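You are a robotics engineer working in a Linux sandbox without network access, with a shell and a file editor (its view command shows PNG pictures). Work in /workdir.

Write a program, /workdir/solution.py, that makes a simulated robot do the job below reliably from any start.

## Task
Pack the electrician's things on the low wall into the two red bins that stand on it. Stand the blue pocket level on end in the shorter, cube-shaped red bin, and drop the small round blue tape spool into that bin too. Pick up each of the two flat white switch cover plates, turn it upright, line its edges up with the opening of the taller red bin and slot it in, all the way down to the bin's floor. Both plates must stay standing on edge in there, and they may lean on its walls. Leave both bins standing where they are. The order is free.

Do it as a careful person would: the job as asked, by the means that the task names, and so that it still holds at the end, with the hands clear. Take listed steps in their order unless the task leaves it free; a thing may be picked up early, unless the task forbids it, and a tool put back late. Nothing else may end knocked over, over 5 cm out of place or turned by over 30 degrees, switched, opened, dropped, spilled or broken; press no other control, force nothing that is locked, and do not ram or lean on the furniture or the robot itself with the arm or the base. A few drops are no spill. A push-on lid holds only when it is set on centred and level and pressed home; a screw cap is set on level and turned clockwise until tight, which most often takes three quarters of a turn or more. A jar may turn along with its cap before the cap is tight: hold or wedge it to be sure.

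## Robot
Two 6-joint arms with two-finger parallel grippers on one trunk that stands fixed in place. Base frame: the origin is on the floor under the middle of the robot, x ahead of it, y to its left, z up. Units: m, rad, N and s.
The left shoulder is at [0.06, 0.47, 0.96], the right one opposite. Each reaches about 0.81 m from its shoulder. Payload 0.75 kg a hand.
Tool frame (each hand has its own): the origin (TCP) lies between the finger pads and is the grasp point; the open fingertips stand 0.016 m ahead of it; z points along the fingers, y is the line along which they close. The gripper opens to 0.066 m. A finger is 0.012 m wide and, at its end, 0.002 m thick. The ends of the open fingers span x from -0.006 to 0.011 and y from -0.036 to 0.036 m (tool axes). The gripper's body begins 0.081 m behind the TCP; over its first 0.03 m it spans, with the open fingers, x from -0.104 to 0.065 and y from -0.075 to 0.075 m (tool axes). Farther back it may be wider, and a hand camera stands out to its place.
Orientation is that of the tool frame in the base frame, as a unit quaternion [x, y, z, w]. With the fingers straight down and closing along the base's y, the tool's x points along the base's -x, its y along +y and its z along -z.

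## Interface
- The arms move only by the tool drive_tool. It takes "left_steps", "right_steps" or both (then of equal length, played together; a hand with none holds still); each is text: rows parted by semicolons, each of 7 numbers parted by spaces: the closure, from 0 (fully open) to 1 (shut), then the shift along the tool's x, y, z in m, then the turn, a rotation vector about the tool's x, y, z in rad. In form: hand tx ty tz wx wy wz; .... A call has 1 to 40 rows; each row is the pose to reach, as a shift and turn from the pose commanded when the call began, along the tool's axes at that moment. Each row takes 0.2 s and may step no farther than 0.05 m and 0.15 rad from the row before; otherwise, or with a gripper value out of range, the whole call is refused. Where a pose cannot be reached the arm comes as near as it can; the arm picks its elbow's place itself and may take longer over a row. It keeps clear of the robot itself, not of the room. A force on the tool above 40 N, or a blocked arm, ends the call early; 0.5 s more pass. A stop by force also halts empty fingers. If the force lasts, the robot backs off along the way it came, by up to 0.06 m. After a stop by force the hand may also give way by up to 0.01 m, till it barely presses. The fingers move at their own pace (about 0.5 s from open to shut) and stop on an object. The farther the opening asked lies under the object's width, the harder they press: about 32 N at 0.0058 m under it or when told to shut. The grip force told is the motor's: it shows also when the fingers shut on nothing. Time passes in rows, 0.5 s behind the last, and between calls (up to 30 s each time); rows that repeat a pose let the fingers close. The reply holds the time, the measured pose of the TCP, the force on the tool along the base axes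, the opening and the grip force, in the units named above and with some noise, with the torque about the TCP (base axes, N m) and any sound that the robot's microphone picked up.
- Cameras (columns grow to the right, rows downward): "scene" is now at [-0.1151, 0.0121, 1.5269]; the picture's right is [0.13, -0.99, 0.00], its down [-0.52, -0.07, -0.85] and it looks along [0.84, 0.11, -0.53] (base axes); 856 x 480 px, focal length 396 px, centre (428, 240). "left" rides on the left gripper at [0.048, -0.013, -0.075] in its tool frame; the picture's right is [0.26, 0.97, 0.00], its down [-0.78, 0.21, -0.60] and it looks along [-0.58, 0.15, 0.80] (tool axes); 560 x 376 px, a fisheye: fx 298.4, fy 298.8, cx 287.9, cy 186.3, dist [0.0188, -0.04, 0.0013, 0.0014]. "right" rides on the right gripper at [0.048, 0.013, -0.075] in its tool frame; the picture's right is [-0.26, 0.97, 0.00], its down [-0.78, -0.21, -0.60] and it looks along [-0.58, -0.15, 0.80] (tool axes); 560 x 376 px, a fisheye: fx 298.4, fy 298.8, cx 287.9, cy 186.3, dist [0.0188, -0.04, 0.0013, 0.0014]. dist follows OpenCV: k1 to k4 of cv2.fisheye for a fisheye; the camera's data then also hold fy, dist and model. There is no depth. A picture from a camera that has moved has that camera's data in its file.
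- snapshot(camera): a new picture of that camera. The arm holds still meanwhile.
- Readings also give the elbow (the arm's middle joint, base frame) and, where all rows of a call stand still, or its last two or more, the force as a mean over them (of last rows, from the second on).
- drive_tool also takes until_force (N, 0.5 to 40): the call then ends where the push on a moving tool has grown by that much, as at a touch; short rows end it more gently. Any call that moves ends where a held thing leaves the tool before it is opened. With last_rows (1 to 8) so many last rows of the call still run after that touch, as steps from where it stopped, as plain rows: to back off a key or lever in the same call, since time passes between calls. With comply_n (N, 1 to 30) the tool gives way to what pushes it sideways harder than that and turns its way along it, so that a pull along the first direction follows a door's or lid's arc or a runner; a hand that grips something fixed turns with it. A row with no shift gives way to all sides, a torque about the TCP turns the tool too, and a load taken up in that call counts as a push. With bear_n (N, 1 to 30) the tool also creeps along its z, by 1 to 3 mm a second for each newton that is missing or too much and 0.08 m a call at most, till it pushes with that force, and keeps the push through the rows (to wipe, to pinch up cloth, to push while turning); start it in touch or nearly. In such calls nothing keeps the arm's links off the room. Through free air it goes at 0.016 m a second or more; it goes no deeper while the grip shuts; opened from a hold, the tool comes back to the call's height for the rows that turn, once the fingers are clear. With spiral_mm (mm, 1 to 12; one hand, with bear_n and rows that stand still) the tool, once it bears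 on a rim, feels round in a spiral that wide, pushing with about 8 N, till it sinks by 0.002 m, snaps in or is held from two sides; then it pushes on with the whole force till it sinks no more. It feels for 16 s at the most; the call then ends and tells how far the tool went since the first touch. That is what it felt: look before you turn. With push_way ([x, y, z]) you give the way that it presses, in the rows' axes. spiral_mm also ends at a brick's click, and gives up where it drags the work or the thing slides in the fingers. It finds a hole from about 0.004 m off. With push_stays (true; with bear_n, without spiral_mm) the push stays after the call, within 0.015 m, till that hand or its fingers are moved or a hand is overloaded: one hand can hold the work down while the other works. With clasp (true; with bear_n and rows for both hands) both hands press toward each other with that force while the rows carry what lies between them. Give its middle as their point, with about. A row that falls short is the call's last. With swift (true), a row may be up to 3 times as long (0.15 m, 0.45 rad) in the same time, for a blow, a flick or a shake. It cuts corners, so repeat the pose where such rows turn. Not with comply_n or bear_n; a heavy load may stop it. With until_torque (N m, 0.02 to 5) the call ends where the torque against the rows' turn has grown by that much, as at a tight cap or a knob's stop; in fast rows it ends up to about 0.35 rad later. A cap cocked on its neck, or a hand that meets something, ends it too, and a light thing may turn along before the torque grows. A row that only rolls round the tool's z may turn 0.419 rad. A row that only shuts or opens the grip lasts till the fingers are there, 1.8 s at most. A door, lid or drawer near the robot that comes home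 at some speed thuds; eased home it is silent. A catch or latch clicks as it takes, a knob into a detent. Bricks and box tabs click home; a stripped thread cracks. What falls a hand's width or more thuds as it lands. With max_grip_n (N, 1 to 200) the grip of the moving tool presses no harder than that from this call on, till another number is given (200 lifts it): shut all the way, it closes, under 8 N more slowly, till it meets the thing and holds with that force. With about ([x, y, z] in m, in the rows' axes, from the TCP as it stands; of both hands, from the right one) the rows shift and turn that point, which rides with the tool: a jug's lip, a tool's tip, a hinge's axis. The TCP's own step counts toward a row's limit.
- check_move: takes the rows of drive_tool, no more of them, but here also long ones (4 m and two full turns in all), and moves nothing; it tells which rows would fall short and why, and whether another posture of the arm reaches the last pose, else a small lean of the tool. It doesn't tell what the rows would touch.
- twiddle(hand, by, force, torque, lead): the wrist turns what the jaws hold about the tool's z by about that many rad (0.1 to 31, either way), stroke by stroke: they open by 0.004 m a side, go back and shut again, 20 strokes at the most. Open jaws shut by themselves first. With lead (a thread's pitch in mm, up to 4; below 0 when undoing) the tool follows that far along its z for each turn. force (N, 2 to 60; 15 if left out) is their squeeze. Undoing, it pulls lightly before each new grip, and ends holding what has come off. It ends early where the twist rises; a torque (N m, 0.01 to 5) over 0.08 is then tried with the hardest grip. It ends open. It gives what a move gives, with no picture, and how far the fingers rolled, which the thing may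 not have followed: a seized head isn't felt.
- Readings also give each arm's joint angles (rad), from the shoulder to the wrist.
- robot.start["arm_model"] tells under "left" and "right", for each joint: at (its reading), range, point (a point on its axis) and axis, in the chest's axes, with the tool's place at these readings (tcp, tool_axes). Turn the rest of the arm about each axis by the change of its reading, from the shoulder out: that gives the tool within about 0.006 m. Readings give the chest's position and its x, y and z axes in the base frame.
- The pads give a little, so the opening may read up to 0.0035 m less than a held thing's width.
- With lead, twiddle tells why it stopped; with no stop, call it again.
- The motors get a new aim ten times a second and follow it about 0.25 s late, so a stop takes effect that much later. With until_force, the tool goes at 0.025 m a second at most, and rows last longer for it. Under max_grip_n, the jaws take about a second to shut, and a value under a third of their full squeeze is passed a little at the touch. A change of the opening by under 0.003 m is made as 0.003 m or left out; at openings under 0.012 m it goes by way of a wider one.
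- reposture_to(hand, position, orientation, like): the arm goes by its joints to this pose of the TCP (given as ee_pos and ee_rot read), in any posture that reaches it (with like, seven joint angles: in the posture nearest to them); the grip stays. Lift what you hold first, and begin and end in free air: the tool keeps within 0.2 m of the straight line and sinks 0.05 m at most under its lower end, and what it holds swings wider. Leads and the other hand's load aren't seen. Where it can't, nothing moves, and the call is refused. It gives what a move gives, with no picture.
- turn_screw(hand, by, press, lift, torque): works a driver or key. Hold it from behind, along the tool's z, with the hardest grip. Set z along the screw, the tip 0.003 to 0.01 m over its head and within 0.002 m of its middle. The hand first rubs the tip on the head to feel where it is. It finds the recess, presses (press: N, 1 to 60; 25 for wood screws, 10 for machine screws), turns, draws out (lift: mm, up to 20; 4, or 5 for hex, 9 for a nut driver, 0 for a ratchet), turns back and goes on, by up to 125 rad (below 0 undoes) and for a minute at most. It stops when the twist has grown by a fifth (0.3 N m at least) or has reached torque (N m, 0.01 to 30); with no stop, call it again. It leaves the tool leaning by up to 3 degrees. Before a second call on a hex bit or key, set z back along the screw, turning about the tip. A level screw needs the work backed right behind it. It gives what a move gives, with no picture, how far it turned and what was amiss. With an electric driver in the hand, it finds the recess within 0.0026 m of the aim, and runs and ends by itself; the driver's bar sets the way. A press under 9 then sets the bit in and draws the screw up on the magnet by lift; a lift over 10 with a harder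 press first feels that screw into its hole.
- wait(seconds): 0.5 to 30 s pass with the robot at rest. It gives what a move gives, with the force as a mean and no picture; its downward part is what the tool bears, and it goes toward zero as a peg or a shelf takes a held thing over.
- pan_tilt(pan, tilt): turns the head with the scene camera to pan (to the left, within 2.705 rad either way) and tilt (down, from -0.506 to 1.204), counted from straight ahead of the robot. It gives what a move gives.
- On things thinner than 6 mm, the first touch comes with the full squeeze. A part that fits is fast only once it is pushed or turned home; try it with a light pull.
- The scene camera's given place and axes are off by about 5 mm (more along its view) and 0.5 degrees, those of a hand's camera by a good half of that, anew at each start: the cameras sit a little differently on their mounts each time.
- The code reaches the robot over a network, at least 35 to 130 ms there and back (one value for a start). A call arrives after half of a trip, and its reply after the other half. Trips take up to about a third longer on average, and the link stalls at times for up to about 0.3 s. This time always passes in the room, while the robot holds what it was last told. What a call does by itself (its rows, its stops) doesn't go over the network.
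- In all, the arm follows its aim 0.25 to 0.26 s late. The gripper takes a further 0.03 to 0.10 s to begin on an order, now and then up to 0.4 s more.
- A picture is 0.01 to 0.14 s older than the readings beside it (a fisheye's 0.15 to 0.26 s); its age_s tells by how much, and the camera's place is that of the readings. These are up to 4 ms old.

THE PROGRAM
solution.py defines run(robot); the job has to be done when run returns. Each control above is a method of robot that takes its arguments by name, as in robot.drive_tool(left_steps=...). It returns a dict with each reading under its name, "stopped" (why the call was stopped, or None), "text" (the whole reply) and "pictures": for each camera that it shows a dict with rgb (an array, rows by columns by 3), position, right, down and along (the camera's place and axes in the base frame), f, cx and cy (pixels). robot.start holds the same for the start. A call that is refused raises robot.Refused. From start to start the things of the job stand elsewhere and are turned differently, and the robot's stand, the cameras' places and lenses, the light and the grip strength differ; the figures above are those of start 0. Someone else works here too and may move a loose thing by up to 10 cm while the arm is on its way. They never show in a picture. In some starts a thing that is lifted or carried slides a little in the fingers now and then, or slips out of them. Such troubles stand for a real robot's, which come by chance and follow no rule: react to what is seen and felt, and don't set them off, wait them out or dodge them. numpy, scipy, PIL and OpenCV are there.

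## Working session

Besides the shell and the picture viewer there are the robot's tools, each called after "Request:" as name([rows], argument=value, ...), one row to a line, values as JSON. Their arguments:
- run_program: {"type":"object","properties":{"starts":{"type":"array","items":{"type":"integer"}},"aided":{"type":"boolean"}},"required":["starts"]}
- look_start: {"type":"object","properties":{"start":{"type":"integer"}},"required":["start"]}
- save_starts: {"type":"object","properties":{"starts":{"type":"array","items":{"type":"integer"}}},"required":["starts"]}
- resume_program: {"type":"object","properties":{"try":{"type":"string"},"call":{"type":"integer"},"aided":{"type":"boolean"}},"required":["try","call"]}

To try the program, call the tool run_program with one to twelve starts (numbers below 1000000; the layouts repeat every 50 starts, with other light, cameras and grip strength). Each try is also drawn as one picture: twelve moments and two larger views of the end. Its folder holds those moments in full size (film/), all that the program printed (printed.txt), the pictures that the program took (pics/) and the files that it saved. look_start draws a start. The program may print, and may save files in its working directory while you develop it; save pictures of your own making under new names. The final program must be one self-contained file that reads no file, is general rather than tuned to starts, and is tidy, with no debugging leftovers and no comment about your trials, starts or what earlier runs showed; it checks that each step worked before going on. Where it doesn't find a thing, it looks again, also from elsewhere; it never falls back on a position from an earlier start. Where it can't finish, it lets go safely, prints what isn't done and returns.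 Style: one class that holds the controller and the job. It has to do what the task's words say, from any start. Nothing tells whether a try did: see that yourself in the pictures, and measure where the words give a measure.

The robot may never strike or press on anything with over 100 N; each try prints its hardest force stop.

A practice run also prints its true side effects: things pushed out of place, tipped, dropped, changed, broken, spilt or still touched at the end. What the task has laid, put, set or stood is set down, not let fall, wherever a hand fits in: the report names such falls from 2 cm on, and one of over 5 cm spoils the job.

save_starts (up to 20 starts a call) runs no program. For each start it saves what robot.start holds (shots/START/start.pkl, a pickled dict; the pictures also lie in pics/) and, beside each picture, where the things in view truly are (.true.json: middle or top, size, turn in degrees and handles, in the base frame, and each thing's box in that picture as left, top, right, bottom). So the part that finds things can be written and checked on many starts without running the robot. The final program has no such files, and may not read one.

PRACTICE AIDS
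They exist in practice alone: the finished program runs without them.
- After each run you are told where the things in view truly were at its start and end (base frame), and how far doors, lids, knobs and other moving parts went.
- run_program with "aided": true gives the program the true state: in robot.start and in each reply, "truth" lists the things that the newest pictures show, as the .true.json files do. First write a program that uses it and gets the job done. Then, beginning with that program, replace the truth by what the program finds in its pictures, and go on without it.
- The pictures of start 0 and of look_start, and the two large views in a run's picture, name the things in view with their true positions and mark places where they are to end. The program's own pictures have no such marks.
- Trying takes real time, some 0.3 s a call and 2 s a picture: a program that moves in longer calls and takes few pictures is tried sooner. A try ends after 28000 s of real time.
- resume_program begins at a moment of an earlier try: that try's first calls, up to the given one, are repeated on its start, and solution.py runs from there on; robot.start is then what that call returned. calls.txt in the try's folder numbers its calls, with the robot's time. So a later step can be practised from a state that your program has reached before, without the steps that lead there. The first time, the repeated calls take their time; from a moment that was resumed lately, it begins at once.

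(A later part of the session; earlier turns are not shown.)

```bash
cd /workdir/dev; ls; cat build.sh; wc -l p*.py; ls ../runs | tail -30
```

```text
bak
build.sh
devtools.py
e1.py
e2.py
e3.py
e4.py
e5.py
ed.py
full.py
harness.py
last.py
lean2.py
lean3.py
lean4.py
lean5.py
lean6.py
lean7.py
lean8.py
lean9.py
lean_sim.py
lib.py
off.py
offbak.py
p1_base.py
p2_ctrl.py
p3_job.py
p4_exec.py
p4_old.py
p5_run.py
rebuild.py
rel.py
sheet.py
show.sh
sum.sh
t1.py
t10.py
t11.py
t12.py
t13.py
t13b.py
t14.py
t15.py
t16.py
t17.py
t18.py
t19.py
t2.py
t20.py
t21.py
t22.py
t23.py
t24.py
t25.py
t26.py
t27.py
t28.py
t29.py
t3.py
t30.py
t31.py
t32.py
t33.py
t34.py
t35.py
t36.py
t37.py
t38.py
t39.py
t4.py
t40.py
t41.py
t42.py
t42b.py
t43.py
t44.py
t45.py
t46.py
t47.py
t48.py
t49.py
t5.py
t50.py
t51.py
t52.py
t53.py
t54.py
t55.py
t56.py
t57.py
t58.py
t6.py
t60.py
t61.py
t62.py
t63.py
t7.py
t70.py
t71.py
t72.py
t73.py
t74.py
t75.py
t76.py
t77.py
t78.py
t79.py
t8.py
t80.py
t81.py
t82.py
t83.py
t84.py
t85.py
t86.py
t87.py
t9.py
t90.py
t91.py
t92.py
t93.py
t94.py
track.py
vis.py
vv.py
x1.py
x2.py
x3.py
x4.py
x6.py
x7.py
#!/bin/bash
cd /workdir/dev
if [ "$1" = final ]; then cat p1_base.py p2_ctrl.py p3_job.py p4_exec.py p5_run.py > ../solution.py
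else cat p1_base.py p2_ctrl.py p3_job.py p4_exec.py devtools.py harness.py $1 > ../solution.py; fi
python3 -m py_compile ../solution.py && wc -l ../solution.py
   420 p1_base.py
   659 p2_ctrl.py
   372 p3_job.py
   621 p4_exec.py
   339 p4_old.py
     4 p5_run.py
  2415 total
051_start428
051_start429
051_start432
051_start446
052_start401
053_start446
054_start500
054_start502
054_start505
054_start506
054_start507
054_start509
054_start510
054_start512
054_start514
054_start515
055_start507
056_start507
057_start507
058_start507
059_start507
060_start510
061_start510
062_start510
063_start128
063_start163
063_start184
063_start507
063_start510
063_start54
```

```bash
cd /workdir/dev; cat p1_base.py
```

```text
"""Packs the level, the tape spool and both cover plates into the two red bins.

One Kalman filter holds the places of the things together with the errors of the cameras'
mounts and of the arms' joints. It is fed by fitting the things' outlines to the pictures.
Every grasp and path is chosen by a search over a model of the hands and the things.
"""
import itertools
import math
from contextlib import suppress
from functools import lru_cache, partial
from types import SimpleNamespace as Record

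import cv2
import numpy as np
from scipy.ndimage import gaussian_filter1d
from scipy.spatial import ConvexHull
from scipy.spatial.transform import Rotation

HANDS = ("left", "right")
DEG = math.pi / 180
X, Y, Z = np.eye(3)
WALL_TOP, WALL_WIDTH = 0.872, 0.116
BIN_FLOOR, BIN_WALL = 0.004, 0.003
FULL_GAP, PLATE_GAP = 0.066, 0.013
FINGERTIP = np.array([0.003, 0.0, 0.016])
CAMERA = np.array([0.048, 0.0, -0.075])
HEAD_TURNS = ((0, 0.75), (0.35, 0.85), (-0.35, 0.85), (0, 0.6))
JOINT_ERRORS = np.array([1, 1, 1.3, 3, 2.5, 3]) * DEG
WOOD = np.array([100.0, 82.0, 63.0])


# ---------------------------------------------------------------- rigid motions

def frame(position=(0, 0, 0), turn=(0, 0, 0)):
    """A pose from a position and a rotation vector."""
    pose = np.eye(4)
    pose[:3, :3] = cv2.Rodrigues(np.array(turn, float))[0]
    pose[:3, 3] = position
    return pose


def spin(axis, angle):
    return frame(turn=axis * angle)


def turn_of(pose):
    return Rotation.from_matrix(pose[:3, :3]).as_rotvec()


def inverse(pose):
    result = np.eye(4)
    result[:3, :3] = pose[:3, :3].T
    result[:3, 3] = -pose[:3, 3] @ pose[:3, :3]
    return result


def carried(pose, points):
    return points @ pose[:3, :3].T + pose[:3, 3]


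def between(a, b, share):
    step = inverse(a) @ b
    return a @ frame(step[:3, 3] * share, turn_of(step) * share)


def apart(a, b):
    """Distance and angle between two poses."""
    cosine = (np.sum(a[:3, :3] * b[:3, :3]) - 1) / 2
    return np.linalg.norm(a[:3, 3] - b[:3, 3]), math.acos(max(-1.0, min(1.0, cosine)))


def subdivided(poses, step, turn):
    """The poses with others put between them, at most step and turn apart."""
    path = [poses[0]]
    for a, b in zip(poses, poses[1:]):
        distance, angle = apart(a, b)
        count = max(1, math.ceil(max(distance / step, angle / turn)))
        path += [between(a, b, k / count) for k in range(1, count)] + [b]
    return path


def pointing(heading, tilt, roll=0.0):
    """Fingers tilted from straight down toward a heading; with no roll the camera is below."""
    return spin(Z, heading) @ spin(Y, math.pi - tilt) @ spin(Z, roll)


def hanging(heading):
    """A thing's long axis straight down, with its width toward a heading."""
    return spin(Z, heading - math.pi / 2) @ spin(Y, math.pi / 2)


def heading_of(vector):
    return math.atan2(vector[1], vector[0])


def slant_of(pose):
    """How far a thing's long axis is from upright."""
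    return math.acos(min(1.0, abs(pose[2, 0])))


def other_hand(hand):
    return HANDS[hand == "left"]


def wrapped(angle, period=2 * math.pi):
    return (angle + period / 2) % period - period / 2


def unit(vectors):
    return vectors / (np.linalg.norm(vectors, axis=-1, keepdims=True) + 1e-12)


# ---------------------------------------------------------------- solids

def box(low, high):
    return np.array(list(itertools.product(*zip(low, high))), float)


def ring(length, width, radius, z, steps=4):
    """Points round a rectangle with rounded corners."""
    points = []
    for k, (sx, sy) in enumerate(((1, 1), (-1, 1), (-1, -1), (1, -1))):
        for angle in np.linspace(k, k + 1, steps) * math.pi / 2:
            points.append([sx * (length / 2 - radius) + radius * math.cos(angle),
                           sy * (width / 2 - radius) + radius * math.sin(angle), z])
    return np.array(points)


def solid(corners, spacing=0.007):
    """A convex solid, as its faces' planes and points along its edges."""
    hull = ConvexHull(corners)
    planes = np.unique(hull.equations.round(6), axis=0)
    touches = np.abs(corners @ planes[:, :3].T + planes[:, 3]) < 1e-5
    points = [corners[hull.vertices]]
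    for i, j in itertools.combinations(hull.vertices, 2):
        if np.sum(touches[i] & touches[j]) >= 2:
            count = int(np.linalg.norm(corners[i] - corners[j]) / spacing) + 2
            points.append(np.linspace(corners[i], corners[j], count)[1:-1])
    return Record(points=np.vstack(points), planes=planes, counts=[len(planes)])


def joined(solids):
    return Record(points=np.vstack([s.points for s in solids]),
                  planes=np.vstack([s.planes for s in solids]),
                  counts=[n for s in solids for n in s.counts])


def placed(body, pose):
    normals = body.planes[:, :3] @ pose[:3, :3].T
    planes = np.column_stack([normals, body.planes[:, 3] - normals @ pose[:3, 3]])
    return Record(points=carried(pose, body.points), planes=planes, counts=body.counts)


def firsts(body):
    return np.cumsum([0] + body.counts[:-1])


def clearance(a, b, limit=0.06):
    """About the distance between two bodies, up to limit; below zero where they overlap."""
    least = limit
    for one, other in ((a, b), (b, a)):
        low, high = other.points.min(0) - limit, other.points.max(0) + limit
        near = one.points[np.all((one.points > low) & (one.points < high), axis=1)]
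        if len(near):
            heights = other.planes[:, :3] @ near.T + other.planes[:, 3:]
            least = min(least, min(part.max(0).min() for part in np.split(heights, firsts(other)[1:])))
    return least


def room(body, poses, obstacles, needed=-1.0, limit=0.02):
    """The least clearance of a body over some poses; it stops looking once under needed."""
    least = limit
    for pose in poses:
        least = min(least, clearance(placed(body, pose), obstacles, limit))
        if least <= needed:
            break
    return least


def first_hit(body, origin, rays, swell=0.0):
    """How far each ray runs till it meets the body, grown by swell."""
    height = (body.planes[:, :3] @ origin + body.planes[:, 3] - swell)[:, None]
    slope = body.planes[:, :3] @ rays.T + 1e-12
    run = -height / slope
    enters = np.maximum.reduceat(np.where(slope < 0, run, -np.inf), firsts(body))
    leaves = np.minimum.reduceat(np.where(slope > 0, run, np.inf), firsts(body))
    return np.where((enters < leaves) & (enters > 0), enters, np.inf).min(0)


def bin_model(length, width, height):
    low, high = -height / 2, height / 2
    skins = [np.vstack([ring(length - 0.017, width - 0.017, 0.006, low),
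                        ring(length - 0.010, width - 0.010, 0.009, low + 0.0035),
                        ring(length, width, 0.009, high - 0.004)]),
             np.vstack([ring(length + 0.006, width + 0.006, 0.012, z) for z in (high - 0.004, high - 0.001)])]
    half = np.array([length, width]) / 2
    parts = [box([*(0.006 - half), low], [*(half - 0.006), low + BIN_FLOOR])]
    for axis, side in itertools.product((0, 1), (-1, 1)):
        corners = []
        for z, outer, inner in ((low, -0.005, -0.005 - BIN_WALL), (high, 0.003, -BIN_WALL)):
            for out, along in itertools.product((outer, inner), (-1, 1)):
                corner = [0, 0, z]
                corner[axis] = side * (half[axis] + out)
                corner[1 - axis] = along * (half[1 - axis] + outer - 0.003)
                corners.append(corner)
        parts.append(np.array(corners))
    return Record(size=np.array([length, width, height]), colour="red", skins=skins,
                  hulls=[solid(skin) for skin in skins], body=joined([solid(part) for part in parts]))


def block_model(length, width, height, radius, colour, grips, squeezes=(200,), steps=2):
    """A thing to pack, with the range that the opening reads on it and the grip's forces in turn."""
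    skin = np.vstack([ring(length, width, radius, z, steps) for z in (-height / 2, height / 2)])
    return Record(size=np.array([length, width, height]), colour=colour, grips=grips, squeezes=squeezes,
                  skins=[skin], body=solid(skin))


MODELS = {"tall bin": bin_model(0.098, 0.088, 0.135),
          "cube bin": bin_model(0.100, 0.100, 0.095),
          "level": block_model(0.1695, 0.0315, 0.0215, 0.001, "blue", (0.026, 0.036)),
          "level on its side": block_model(0.1695, 0.0215, 0.0315, 0.001, "blue", (0.016, 0.025)),
          "spool": block_model(0.052, 0.052, 0.013, 0.0259, "blue", (0.036, 0.045), (5, 20), 6),
          "plate": block_model(0.114, 0.070, 0.0055, 0.0005, "pale", (0.002, 0.008))}

# Slices of a finger: z, x from and to, y from and to (counted from half the opening).
FINGER = ((0.016, -0.003, 0.009, 0.000, 0.002), (-0.030, -0.020, 0.020, 0.003, 0.023),
          (-0.050, -0.027, 0.026, 0.004, 0.026), (-0.075, -0.027, 0.026, 0.005, 0.026))
# The corners between which the hand's camera sees a finger's outline.
FINGER_OUTLINE = np.array([[0.0129, 0.0126, -0.008], [0.0079, 0.0025, 0.016], [0.0079, 0.0001, 0.016],
                           [-0.0017, 0.0, 0.016], [-0.0102, 0.0023, -0.008]])


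@lru_cache(maxsize=None)
def fingers_model(millimetres):
    return joined([solid(np.array([[x, side * (millimetres / 2000 + y), z]
                                   for z, x0, x1, y0, y1 in FINGER for x in (x0, x1) for y in (y0, y1)]))
                   for side in (-1, 1)])


@lru_cache(maxsize=None)
def palm_model(hand):
    """The gripper behind its fingers: rail, motor, wrist, the block on its back, the camera."""
    y = -0.013 if hand == "left" else 0.013
    block = np.array([[x, side, z] for side in (-0.026, 0.026)
                      for x, z in ((-0.100, -0.093), (-0.114, -0.122), (-0.075, -0.139), (-0.060, -0.110))])
    return joined([solid(part) for part in (
        box((-0.020, -0.076, -0.100), (0.017, 0.076, -0.074)),
        box((-0.041, -0.020, -0.140), (0.030, 0.020, -0.086)),
        box((-0.045, -0.045, -0.225), (0.045, 0.045, -0.135)), block,
        box((0.015, y - 0.013, -0.095), (0.065, y + 0.013, -0.072)))])


@lru_cache(maxsize=None)
def hand_model(hand, millimetres):
    return joined([fingers_model(millimetres), palm_model(hand)])


WALL = solid(box((0, -1, -WALL_TOP), (WALL_WIDTH, 1, 0)), 0.012)
LINK = solid(box((-0.04, -0.04, -0.03), (0.04, 0.04, 0.32)), 0.03)


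# ---------------------------------------------------------------- pictures

def project(lens, camera, points):
    """Pixels of points in the base frame."""
    local = carried(inverse(camera), points)
    if lens.dist is None:
        return local[:, :2] / np.maximum(local[:, 2:], 1e-3) * lens.focal + lens.centre
    radius = np.hypot(local[:, 0], local[:, 1]) + 1e-12
    angle = np.arctan2(radius, local[:, 2])
    bent = angle * np.polyval([*lens.dist[::-1], 1], np.minimum(angle, 1.4) ** 2)
    return local[:, :2] * (bent / radius)[:, None] * lens.focal + lens.centre


def rays_of(lens, camera, pixels):
    """Directions of pixels in the base frame."""
    flat = (pixels - lens.centre) / lens.focal
    if lens.dist is None:
        return unit(np.column_stack([flat, np.ones(len(flat))])) @ camera[:3, :3].T
    angle = bent = np.hypot(flat[:, 0], flat[:, 1]) + 1e-12
    for _ in range(8):
        angle = bent / np.polyval([*lens.dist[::-1], 1], angle ** 2)
    return np.column_stack([flat * (np.sin(angle) / bent)[:, None], np.cos(angle)]) @ camera[:3, :3].T


def sampled(image, pixels):
    return cv2.remap(image, pixels.astype(np.float32), None, cv2.INTER_LINEAR)


def ramp(value, low, high):
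    return np.clip((value - low) / (high - low), 0, 1)


def tinge(colour, rgb):
    """How much of red or blue is left in pixels, also under a sheen."""
    return rgb @ np.array([1, -2, 1] if colour == "red" else [-1, 0, 1], np.float32) / (rgb.sum(-1) + 20)


def likeness(colour, rgb):
    """How much pixels look like a colour, from 0 to 1."""
    total = rgb.sum(-1) + 20
    if colour == "red":
        return ramp(np.minimum(tinge(colour, rgb), (rgb[..., 0] - rgb[..., 1]) / total), 0.08, 0.18)
    if colour == "blue":
        return ramp((rgb[..., 2] - rgb[..., 0]) / total, 0.07, 0.18)
    return ramp(np.abs(rgb[..., 0] - rgb[..., 2]) / total, 0.115, 0.07) * ramp(total, 170, 320)


def silhouette(eye, corners, focal):
    """Points along the outline of a convex solid, and the outline's direction at each."""
    sights = corners - eye
    along = unit(sights.mean(0))
    across = unit(np.cross(along, [0.3, 0.9, 0.1]))
    flat = sights @ np.array([across, np.cross(along, across)]).T / np.maximum(sights @ along, 1e-3)[:, None]
    rim = corners[cv2.convexHull(flat.astype(np.float32), returnPoints=False)[:, 0]]
    edges = np.roll(rim, -1, 0) - rim
    middles = rim + edges / 2 - eye
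    lengths = focal * np.linalg.norm(np.cross(edges, middles), axis=1) / np.sum(middles ** 2, 1) + 1e-6
    ends = np.cumsum(lengths)
    count = int(np.clip(ends[-1] / 3, 24, 160))
    runs = (np.arange(count) + 0.5) * ends[-1] / count
    k = np.searchsorted(ends, runs)
    return rim[k] + edges[k] * (1 - (ends[k] - runs) / lengths[k])[:, None], unit(edges[k])


def skins_in(view, model):
    """The solids that make up a thing's outline; from the head, only the spool's upper flange shows blue."""
    if model is MODELS["spool"] and view.camera == "scene":
        return [np.maximum(model.skins[0], [-1, -1, model.size[2] / 2 - 0.002])]
    return model.skins


def find_edges(view, pixels, normals, colour, reach):
    """Where, along each outward normal, a patch of that colour ends, how plainly, and if there is light to tell."""
    offsets = np.arange(-reach - 4, reach + 4.01, 0.5)
    line = pixels[:, None] + normals[:, None] * offsets[:, None]
    tangents = (normals[:, ::-1] * [1, -1])[:, None]
    rgb = gaussian_filter1d(sum(sampled(view.image, line + k * tangents) for k in (-1, 0, 1)) / 3, 1.2, axis=1)
    free = sampled(view.free, line) > 0.99
    inside, outside, offsets = rgb[:, 4:-12], rgb[:, 12:-4], offsets[8:-8]
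    step = np.linalg.norm(inside - outside, axis=-1) + 1e-6
    brighter = (outside - inside).sum(-1) / ((outside + inside).sum(-1) + 20)
    if colour == "wall":
        score = ramp(brighter, 0.05, 0.3) * ramp(outside.sum(-1), 280, 420)
    elif colour == "dark":
        score = ramp(brighter, 0.03, 0.45)
    elif colour == "pale":
        score = likeness(colour, inside) * ramp(step / (np.linalg.norm(inside, axis=-1) + 10), 0.04, 0.3)
        score *= np.where(brighter > 0, 0.6, 1)
    else:
        within, without = tinge(colour, inside), tinge(colour, outside)
        faint = ramp(within - without, 0.02, 0.08) * ramp(within, 0.0, 0.04) * ramp(without, 0.14, 0.07)
        score = np.maximum(likeness(colour, inside) - likeness(colour, outside), 0.5 * faint * ramp(step, 6, 16))
    score = score * free[:, 2:-14] * free[:, 14:-2]
    fall, way = -np.gradient(rgb, axis=1), (inside - outside) / step[..., None]
    sharpness = np.clip((fall[:, 8:-8] * way).sum(-1) / step, 0, 0.3)
    best = np.argmax(score * (1 + 2 * sharpness) * np.exp(-0.5 * (offsets / reach) ** 2), axis=1)
    rows, around = np.arange(len(best)), np.arange(-4, 5)
    peak = (fall[rows[:, None], best[:, None] + 8 + around] * way[rows, best][:, None]).sum(-1)
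    peak = np.maximum(peak - 0.4 * peak.max(1, keepdims=True), 0) + 1e-9
    lit = inside[:, len(offsets) // 2].sum(-1) > (150 if colour == "pale" else 60)
    lit |= outside[:, len(offsets) // 2].sum(-1) > 150
    return offsets[best] + peak @ around / 2 / peak.sum(1), score[rows, best], lit


def verdict(agreement, telling, leverage):
    """How well an outline's telling points agree with a picture: all of them, and those that fix the worse axis."""
    match = agreement[telling].mean() if telling.any() else 0.0
    weights = ramp(np.abs(leverage[telling]), 0.15, 0.5)
    return Record(match=match, shown=int(telling.sum()),
                  worst=((agreement[telling] @ weights + 4 * match) / (weights.sum(0) + 4)).min())


def blot_match(likely, outline, reach):
    """Slides an outline over a map; gives the scores of the shifts, and the shifts."""
    corner = np.floor(outline.min(0)).astype(int) - 5
    size = np.ceil(outline.max(0)).astype(int) + 6 - corner
    inside = np.zeros(size[::-1], np.uint8)
    cv2.fillConvexPoly(inside, cv2.convexHull(np.round((outline - corner) * 16).astype(np.int32)), 1, shift=4)
    border = cv2.dilate(inside, np.ones((5, 5), np.uint8)) - inside
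    kernel = (inside / inside.sum() - 0.7 * border / border.sum()).astype(np.float32)
    columns, rows = (np.arange(c - reach, c + s + reach) for c, s in zip(corner, size))
    patch = sampled(likely, np.dstack(np.meshgrid(columns, rows)))
    shifts = np.dstack(np.meshgrid(*[np.arange(-reach, reach + 1)] * 2)).reshape(-1, 2)
    return cv2.matchTemplate(patch, kernel, cv2.TM_CCORR).ravel(), shifts


def best_of(candidates, rate, enough, least):
    """The candidate whose clearance, counted up to enough, most outweighs its cost.

    Candidates are pairs of a cost (in metres of clearance) and a choice. rate gets a choice and
    the clearance that it needs to win; it gives a record with a clearance, or None.
    """
    best = None
    for cost, choice in sorted(candidates, key=lambda pair: pair[0]):
        needed = max(least, best.score + cost) if best else least
        if needed >= enough:
            break
        rated = rate(choice, needed)
        if rated and rated.clearance > needed:
            rated.score = min(rated.clearance, enough) - cost - getattr(rated, "cost", 0)
            if not best or rated.score > best.score:
                best = rated
    return best


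def choices(*options):
    """Every combination of options, each a mapping from a value to its cost, as candidates."""
    return [(sum(option[value] for option, value in zip(options, choice)), choice)
            for choice in itertools.product(*options)]


def costs(values, rate, best=0):
    return {value: rate * abs(value - best) for value in values}


class Setback(Exception):
    """A step didn't work; the scene has to be looked at afresh."""
```

```bash
cd /workdir/dev; sed -n 1,340p p2_ctrl.py
```

```text
class Packer:
    """The controller and the job."""

    MOUNT = {"scene": slice(0, 6), "left": slice(6, 12), "right": slice(12, 18)}
    JOINTS = {"left": slice(18, 24), "right": slice(24, 30)}
    NAMES = ("wall", "tall bin", "cube bin", "level", "spool", "first plate", "second plate")

    def __init__(self, robot):
        self.robot = robot
        self.reading = robot.start
        self.arms = {hand: self.read_arm(hand) for hand in HANDS}
        self.angles = {hand: self.read_joints(hand) for hand in HANDS}
        self.things = {name: Record(name=name, model=MODELS.get("plate" if "plate" in name else name),
                                    slot=slice(30 + 6 * k, 36 + 6 * k), pose=None, holder=None,
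                                    packed=False, done=False, least=0.45, searches=0, missed=None, touched=False,
                                    was_at=None, lay_at=None, hold=None, stand=None, inside=None)
                       for k, name in enumerate(self.NAMES)}
        self.wall, self.tall, self.cube, self.level, self.spool, *self.plates = self.things.values()
        spread = [0.005] * 3 + [0.6 * DEG] * 3 + ([0.002, 0.002, 0.004] + [0.35 * DEG] * 3) * 2
        spread += [*JOINT_ERRORS] * 2 + [0] * 6 * len(self.things)
        self.state = np.zeros(len(spread))
        self.covariance = np.diag(np.square(spread))
        self.gains, self.holds = {}, self.plate_holds()
        self.span, self.clutter = (0.0, 0.0), []
        self.upset = False

    # ------------------------------------------------------------ the arms' geometry

    def read_arm(self, hand):
        model = self.robot.start["arm_model"][hand]
        shoulder, elbow, wrist = (np.array(model["point"][k]) for k in (1, 3, 5))
        upper, fore = elbow - shoulder, wrist - elbow
        limits, q = np.delete(np.array(model["range"]), 2, 0), np.delete(self.reading[f"{hand}_joint angles"], 2)
        return Record(shoulder=shoulder + np.round(self.reading["chest position"], 3),
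                      upper=np.linalg.norm(upper), fore=np.linalg.norm(fore),
                      palm=np.linalg.norm(model["tcp"] - wrist),
                      crook=model["at"][3] - math.acos(unit(upper) @ unit(fore)),
                      sense=model["axis"][0][2], low=limits[:, 0] + 0.02, high=limits[:, 1] - 0.02,
                      aim=None, goal=q, ways=np.zeros(6), trim=np.zeros(6),
                      gap=FULL_GAP, calibrated_at=q, way_out=[], calibrated=False, side=1)

    def read_joints(self, hand):
        """The joint readings, refined by the finer reading of the tool's position."""
        q = np.delete(self.reading[f"{hand}_joint angles"], 2)
        here = self.links(hand, q)[2][:3, 3]
        slope = np.array([self.links(hand, q + 1e-5 * way)[2][:3, 3] - here for way in np.eye(6)]).T * 1e5
        return q + np.linalg.pinv(slope, rcond=0.1) @ (self.reading[f"{hand}_ee_pos"] - here)

    def links(self, hand, q):
        """Poses of the upper arm, the forearm and the tool."""
        arm = self.arms[hand]
        upper = frame(arm.shoulder, Z * arm.sense * q[0]) @ spin(Y, q[1] + arm.crook)
        fore = upper @ frame(Z * arm.upper, Y * (q[2] - arm.crook))
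        wrist = fore @ frame(Z * arm.fore, Z * arm.sense * q[3]) @ spin(Y, q[4])
        return upper, fore, wrist @ frame(Z * arm.palm, Z * arm.sense * q[5])

    def tool_at(self, hand, q, state=None):
        """Where the tool truly is when the joints read q."""
        return self.links(hand, q + (self.state if state is None else state)[self.JOINTS[hand]])[2]

    def tool(self, hand):
        return self.tool_at(hand, self.angles[hand])

    def postures(self, hand, pose):
        """The joint readings that put the tool at a pose."""
        arm = self.arms[hand]
        wrist = pose[:3, 3] - pose[:3, 2] * arm.palm - arm.shoulder
        cosine = (wrist @ wrist - arm.upper ** 2 - arm.fore ** 2) / (2 * arm.upper * arm.fore)
        if not -0.99 < cosine < math.cos(0.12):
            return []
        bend, heading = math.acos(cosine), heading_of(wrist)
        lean = (math.atan2(math.hypot(wrist[0], wrist[1]), wrist[2])
                - math.atan2(arm.fore * math.sin(bend), arm.upper + arm.fore * cosine))
        rest = (spin(Z, heading) @ spin(Y, lean + bend))[:3, :3].T @ pose[:3, :3]
        found = []
        for flip in (1, -1):
            q = np.array([arm.sense * heading, lean - arm.crook, bend + arm.crook,
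                          arm.sense * math.atan2(flip * rest[1, 2], flip * rest[0, 2]),
                          flip * math.acos(max(-1.0, min(1.0, rest[2, 2]))),
                          arm.sense * math.atan2(flip * rest[2, 1], -flip * rest[2, 0])])
            q -= self.state[self.JOINTS[hand]]
            if np.all(q > arm.low) and np.all(q < arm.high):
                found.append(q)
        return found

    def posture(self, hand, pose, near):
        return min(self.postures(hand, pose), key=lambda q: np.abs(q - near).sum(), default=None)

    def trace(self, hand, poses, start):
        """Joint readings along a path from a posture, or None if the arm can't follow it."""
        path = [start]
        for pose in poses:
            q = self.posture(hand, pose, path[-1])
            if q is None or np.abs(q - path[-1]).max() > 0.7:
                return None
            path.append(q)
        return path[1:]

    def entry(self, hand, poses):
        """The easiest posture from which the arm can follow a path, with its cost, or None."""
        arm, path = self.arms[hand], subdivided(poses, 0.025, 0.2)
        traces = [self.trace(hand, path, q) for q in self.postures(hand, poses[0])]
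        entries = [Record(q=trace[0], cost=max(self.strain(hand, q) for q in trace)) for trace in traces
                   if trace and all(q[2] > arm.crook + 0.3 and self.leeway(hand, q) > 0.05 for q in trace)]
        return min(entries, key=lambda entry: entry.cost, default=None)

    def leeway(self, hand, q):
        """How far the joints are from the ends of their ranges."""
        return min(np.min(q - self.arms[hand].low), np.min(self.arms[hand].high - q))

    def strain(self, hand, q):
        """A cost for postures that are twisted, stretched or near the wrist's dead point."""
        return (0.0004 * abs(q[3]) + 0.0001 * abs(q[5]) + 0.01 * max(0, 0.3 - abs(q[4]))
                + 0.01 * max(0, 0.5 - q[2] + self.arms[hand].crook) + 0.01 * max(0, 0.29 - self.leeway(hand, q)))

    # ------------------------------------------------------------ what stands in the way

    def place(self, thing):
        return self.tool(thing.holder) @ thing.pose if thing.holder else thing.pose

    def held(self, hand):
        return next((thing for thing in self.things.values() if thing.holder == hand), None)

    def obstacles(self, *but, wall=True):
        bodies = [placed(thing.model.body, thing.pose) for thing in self.things.values()
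                  if thing.pose is not None and not thing.holder and thing is not self.wall
                  and not any(thing is other for other in but)]
        if wall:
            bodies.append(placed(WALL, self.wall.pose))
        return joined(bodies + self.clutter)

    def fence_off(self):
        """Keeps the hands away from whatever stands on the wall beyond the job's things."""
        for thing in self.things.values():
            if thing.model and thing.pose is not None and not thing.holder:
                along = placed(thing.model.body, thing.pose).points[:, 1]
                self.span = min(self.span[0], along.min()), max(self.span[1], along.max())
        near = self.wall.pose[0, 3]
        self.clutter = [solid(box((near - 0.01, end + side * start, WALL_TOP),
                                  (near + WALL_WIDTH + 0.01, end + side * 0.5, WALL_TOP + height)), 0.015)
                        for side, end in zip((-1, 1), self.span) for start, height in ((0.006, 0.075), (0.13, 0.35))]

    # ------------------------------------------------------------ moving

    def lag(self, hand, q, ways):
        """How far the joints come to rest beyond their aim, by weight and by friction."""
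        upper, fore, tool = self.links(hand, q)
        out = unit(np.cross(upper[:3, 1], Z))
        wrist = tool[:3, 3] - tool[:3, 2] * self.arms[hand].palm
        elbow_out, wrist_out, tool_out = ((point - upper[:3, 3]) @ out for point in (fore[:3, 3], wrist, tool[:3, 3]))
        at_shoulder = 0.010 * elbow_out + 0.022 * wrist_out + 0.018 * tool_out + 0.005
        at_elbow = 0.008 * (wrist_out + tool_out - 2 * elbow_out)
        sag = np.array([0, at_shoulder, at_elbow, 0, 0.02 * (tool_out - wrist_out), 0])
        return sag - ways * np.array([0.002, 0.68 * at_shoulder, 0.005, 0.003, 0.004, 0.005])

    def aim_for(self, hand, q):
        """The joint aims that bring the arm from its last goal to q."""
        arm = self.arms[hand]
        arm.ways = np.where(np.abs(q - arm.goal) > 0.001, np.sign(q - arm.goal), arm.ways)
        arm.goal = q
        return q + arm.trim - self.lag(hand, q, arm.ways)

    def order(self, control, **arguments):
        reply = getattr(self.robot, control)(**arguments)
        if "left_ee_pos" in reply:
            self.reading = reply
            self.angles = {hand: self.read_joints(hand) for hand in HANDS}
        return reply

    def drive(self, hand, aims, **options):
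        """Sends tool poses as rows, with the opening last asked for."""
        arm = self.arms[hand]
        aims = subdivided([arm.aim] + aims, 0.045, 0.14)[1:]
        for k in range(0, len(aims), 40):
            steps = [inverse(arm.aim) @ aim for aim in aims[k:k + 40]]
            rows = [[1 - arm.gap / FULL_GAP, *step[:3, 3], *turn_of(step)] for step in steps]
            text = "; ".join(" ".join(f"{value:.5f}" for value in row) for row in rows)
            reply = self.order("drive_tool", **{f"{hand}_steps": text}, **options)
            arm.aim = arm.aim @ steps[-1]
            if reply["stopped"]:
                self.lose_aim(hand)
                raise Setback(f"the {hand} arm was stopped: {reply['stopped']}")

    def lose_aim(self, hand):
        """After a stop the arm aims at about where it is."""
        arm = self.arms[hand]
        arm.goal, arm.ways, arm.trim = self.angles[hand], np.zeros(6), np.zeros(6)
        arm.aim = self.links(hand, arm.goal - self.lag(hand, arm.goal, arm.ways))[2]

    def glide(self, hand, postures):
        """Drives through postures that lie close together.

        In a nearly straight arm the joints' friction can read as a force that stops
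        the call. The rest of the way is then gone by the joints.
        """
        arm = self.arms[hand]
        aims = [self.links(hand, self.aim_for(hand, q))[2] for q in postures]
        try:
            self.drive(hand, aims + aims[-1:])
        except Setback as setback:
            if "force" not in str(setback) or arm.goal[2] > arm.crook + 0.55:
                raise
            reached = np.argmin(np.abs(np.array(postures) - arm.goal).sum(1))
            for q in postures[reached + 1:] or postures[-1:]:
                self.swing(hand, q)

    def follow(self, hand, poses, speed=0.08):
        """Moves the tool along straight lines through the poses."""
        arm = self.arms[hand]
        path = subdivided([self.tool_at(hand, arm.goal)] + poses, speed * 0.2, speed * 1.2)
        postures = self.trace(hand, [between(*path[:2], 0.3), *path[1:]], arm.goal)
        if postures is None:
            raise Setback(f"a path is out of the {hand} arm's reach")
        self.glide(hand, postures)

    def settle(self, hand, tolerance=0.002):
        """Corrects the aim till the readings are at the goal."""
        arm = self.arms[hand]
        for _ in range(3):
            q = self.angles[hand]
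            distance, angle = apart(self.tool_at(hand, q), self.tool_at(hand, arm.goal))
            if distance < tolerance and angle < 8 * tolerance:
                return
            short = np.where(np.abs(arm.goal - q) > 0.002, arm.goal - q, 0)
            onward = short * arm.ways >= 0
            arm.trim = np.clip(arm.trim + np.where(onward, 0.8, 0.4) * short, -0.02, 0.02)
            arm.ways = np.where(onward | (np.abs(short) < 0.004), arm.ways, -arm.ways)
            self.glide(hand, [arm.goal])

    def set_gap(self, hand, gap, **options):
        arm = self.arms[hand]
        arm.gap = gap
        self.drive(hand, [arm.aim] * 3, **options)

    def swing(self, hand, q, stride=0.9):
        """Moves by the joints, in stretches short enough to stay on the planned path.

        A shoulder that turns back has its friction taken up first, or the tool would dip as it sets off.
        """
        arm = self.arms[hand]
        start = arm.goal
        count = max(1, math.ceil(np.max(np.abs(q - start) * [1, 1, 1, 0.7, 1, 0.4]) / stride))
        arm.trim = np.zeros(6)
        turns_back = arm.ways[1] > 0 and q[1] < start[1] - 0.03
        if turns_back:
            arm.ways[1] = -1
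        for k in range(0 if turns_back else 1, count + 1):
            reached, stop = arm.goal, start + (q - start) * k / count
            aim = self.aim_for(hand, stop)
            pose = self.links(hand, aim)[2]
            try:
                reply = self.order("reposture_to", hand=hand, position=pose[:3, 3].tolist(),
                                   orientation=Rotation.from_matrix(pose[:3, :3]).as_quat().tolist(),
                                   like=np.insert(aim, 2, 0).tolist())
            except self.robot.Refused as refusal:
                arm.goal = reached
                if stride < 0.15:
                    raise Setback(f"the {hand} arm refused a move: {refusal}") from None
                self.swing(hand, stop, stride / 2.5)
                continue
            arm.aim = pose
            if reply["stopped"]:
                self.lose_aim(hand)
                raise Setback(f"the {hand} arm was stopped: {reply['stopped']}")

    def hops(self, hand, start, goal, point):
        """Ways from start to goal that keep a point of the tool, as seen from above, on the line between."""
        arm = self.arms[hand]

        def spot(q):
            return carried(self.tool_at(hand, q), point)

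        def bent(q, target):
            for _ in range(5):
                slope = np.array([spot(q + 1e-4 * way) - spot(q) for way in np.eye(6)[:3]]).T * 1e4
                q = q + np.r_[np.clip(np.linalg.pinv(slope, rcond=0.05) @ (target - spot(q)), -0.3, 0.3), 0, 0, 0]
                q = np.clip(q, np.maximum(arm.low, [-9, -9, arm.crook + 0.3, -9, -9, -9]), arm.high)
            return q

        a, b, found = spot(start), spot(goal), []
        shares = np.linspace(0, 1, max(5, math.ceil(np.abs(goal - start).max() / 0.6) + 2))[1:-1]
        rises = ((0, 2), (0, 1), (0, 0.5), (0.03, 0.5), (0.06, 0.5), (0.1, 0.5))
        for (up, power), (sets_off, arrives) in itertools.product(rises, ((0, 1), (0.3, 1), (0.2, 0.75))):
            targets = [a + (b - a) * [s, ramp(s, sets_off, arrives), s ** power] + Z * up * math.sin(math.pi * s) ** 0.5
                       for s in shares]
            found.append((0.05 * up + 0.002 * (2 - power),
                          [bent(start + (goal - start) * s, target) for s, target in zip(shares, targets)]))
        return found

    def route(self, hand, start, goal):
        """Postures from start to goal between which the hand and its load stay clear.

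        Where the way begins or ends in a tight place, the room wanted grows with the distance from there.
        """
        obstacles, load = self.obstacles(), self.held(hand)
        model = hand_model(hand, round(max(self.arms[hand].gap, self.reading[f"{hand}_finger_gap"]) * 1000))
        if load:
            model = joined([model, placed(load.model.body, load.pose)])

        def room_at(q):
            return clearance(placed(model, self.tool_at(hand, q)), obstacles, 0.04)

        def rooms_at(q):
            """The clearance, and how far it is from what is wanted."""
            spot, space = self.tool_at(hand, q)[:3, 3], room_at(q)
            return space, space - min(enough, *(tight + 0.3 * np.linalg.norm(spot - end) for end, tight in ends))

        def detours(q):
            shifts = ((0, 0.05), (0, 0.1), (0, 0.16), (0.06, 0.03), (0.06, 0.1), (0.13, 0.06), (0.2, 0.15))
            moved = [(back, up, self.posture(hand, frame((-back, 0, up)) @ self.tool_at(hand, q), q))
                     for back, up in shifts]
            return [(0.02 * up + 0.04 * back, via) for back, up, via in moved if via is not None]

        @lru_cache(maxsize=None)
        def stretch(a, b):
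            a, b = np.array(a), np.array(b)
            count = math.ceil(np.abs(b - a) @ [0.6, 0.6, 0.5, 0.2, 0.3, 0.12] / 0.04) + 2
            return np.min([rooms_at(q) for q in np.linspace(a, b, count)], 0)

        def rate(vias, _):
            stops = [tuple(q) for q in (start, *vias, goal)]
            space, spare = np.min(list(map(stretch, stops, stops[1:])), 0)
            return space > least and Record(stops=[*vias, goal], clearance=enough + spare)

        ends = [(self.tool_at(hand, q)[:3, 3], room_at(q)) for q in (start, goal)]
        enough, least = 0.035, min(0.012, *(tight - 0.004 for _, tight in ends))
        first, middle, last = detours(start), detours((start + goal) / 2), detours(goal)
        candidates = [(0, [])] + [(cost, [via]) for cost, via in first + middle + last]
        candidates += [(a + b, [one, two]) for (a, one), (b, two) in itertools.product(first, last)]
        if load and np.abs(goal - start).max() > 0.25:
            candidates = [(cost + 0.012, vias) for cost, vias in candidates]
            candidates += self.hops(hand, start, goal, load.pose[:3, 3])
        best = best_of(candidates, rate, enough, -enough)
        if not best:
            raise Setback(f"no clear way for the {hand} arm")
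        return best.stops

    def travel(self, hand, q):
        for stop in self.route(hand, self.arms[hand].goal, q):
            self.swing(hand, stop)
```

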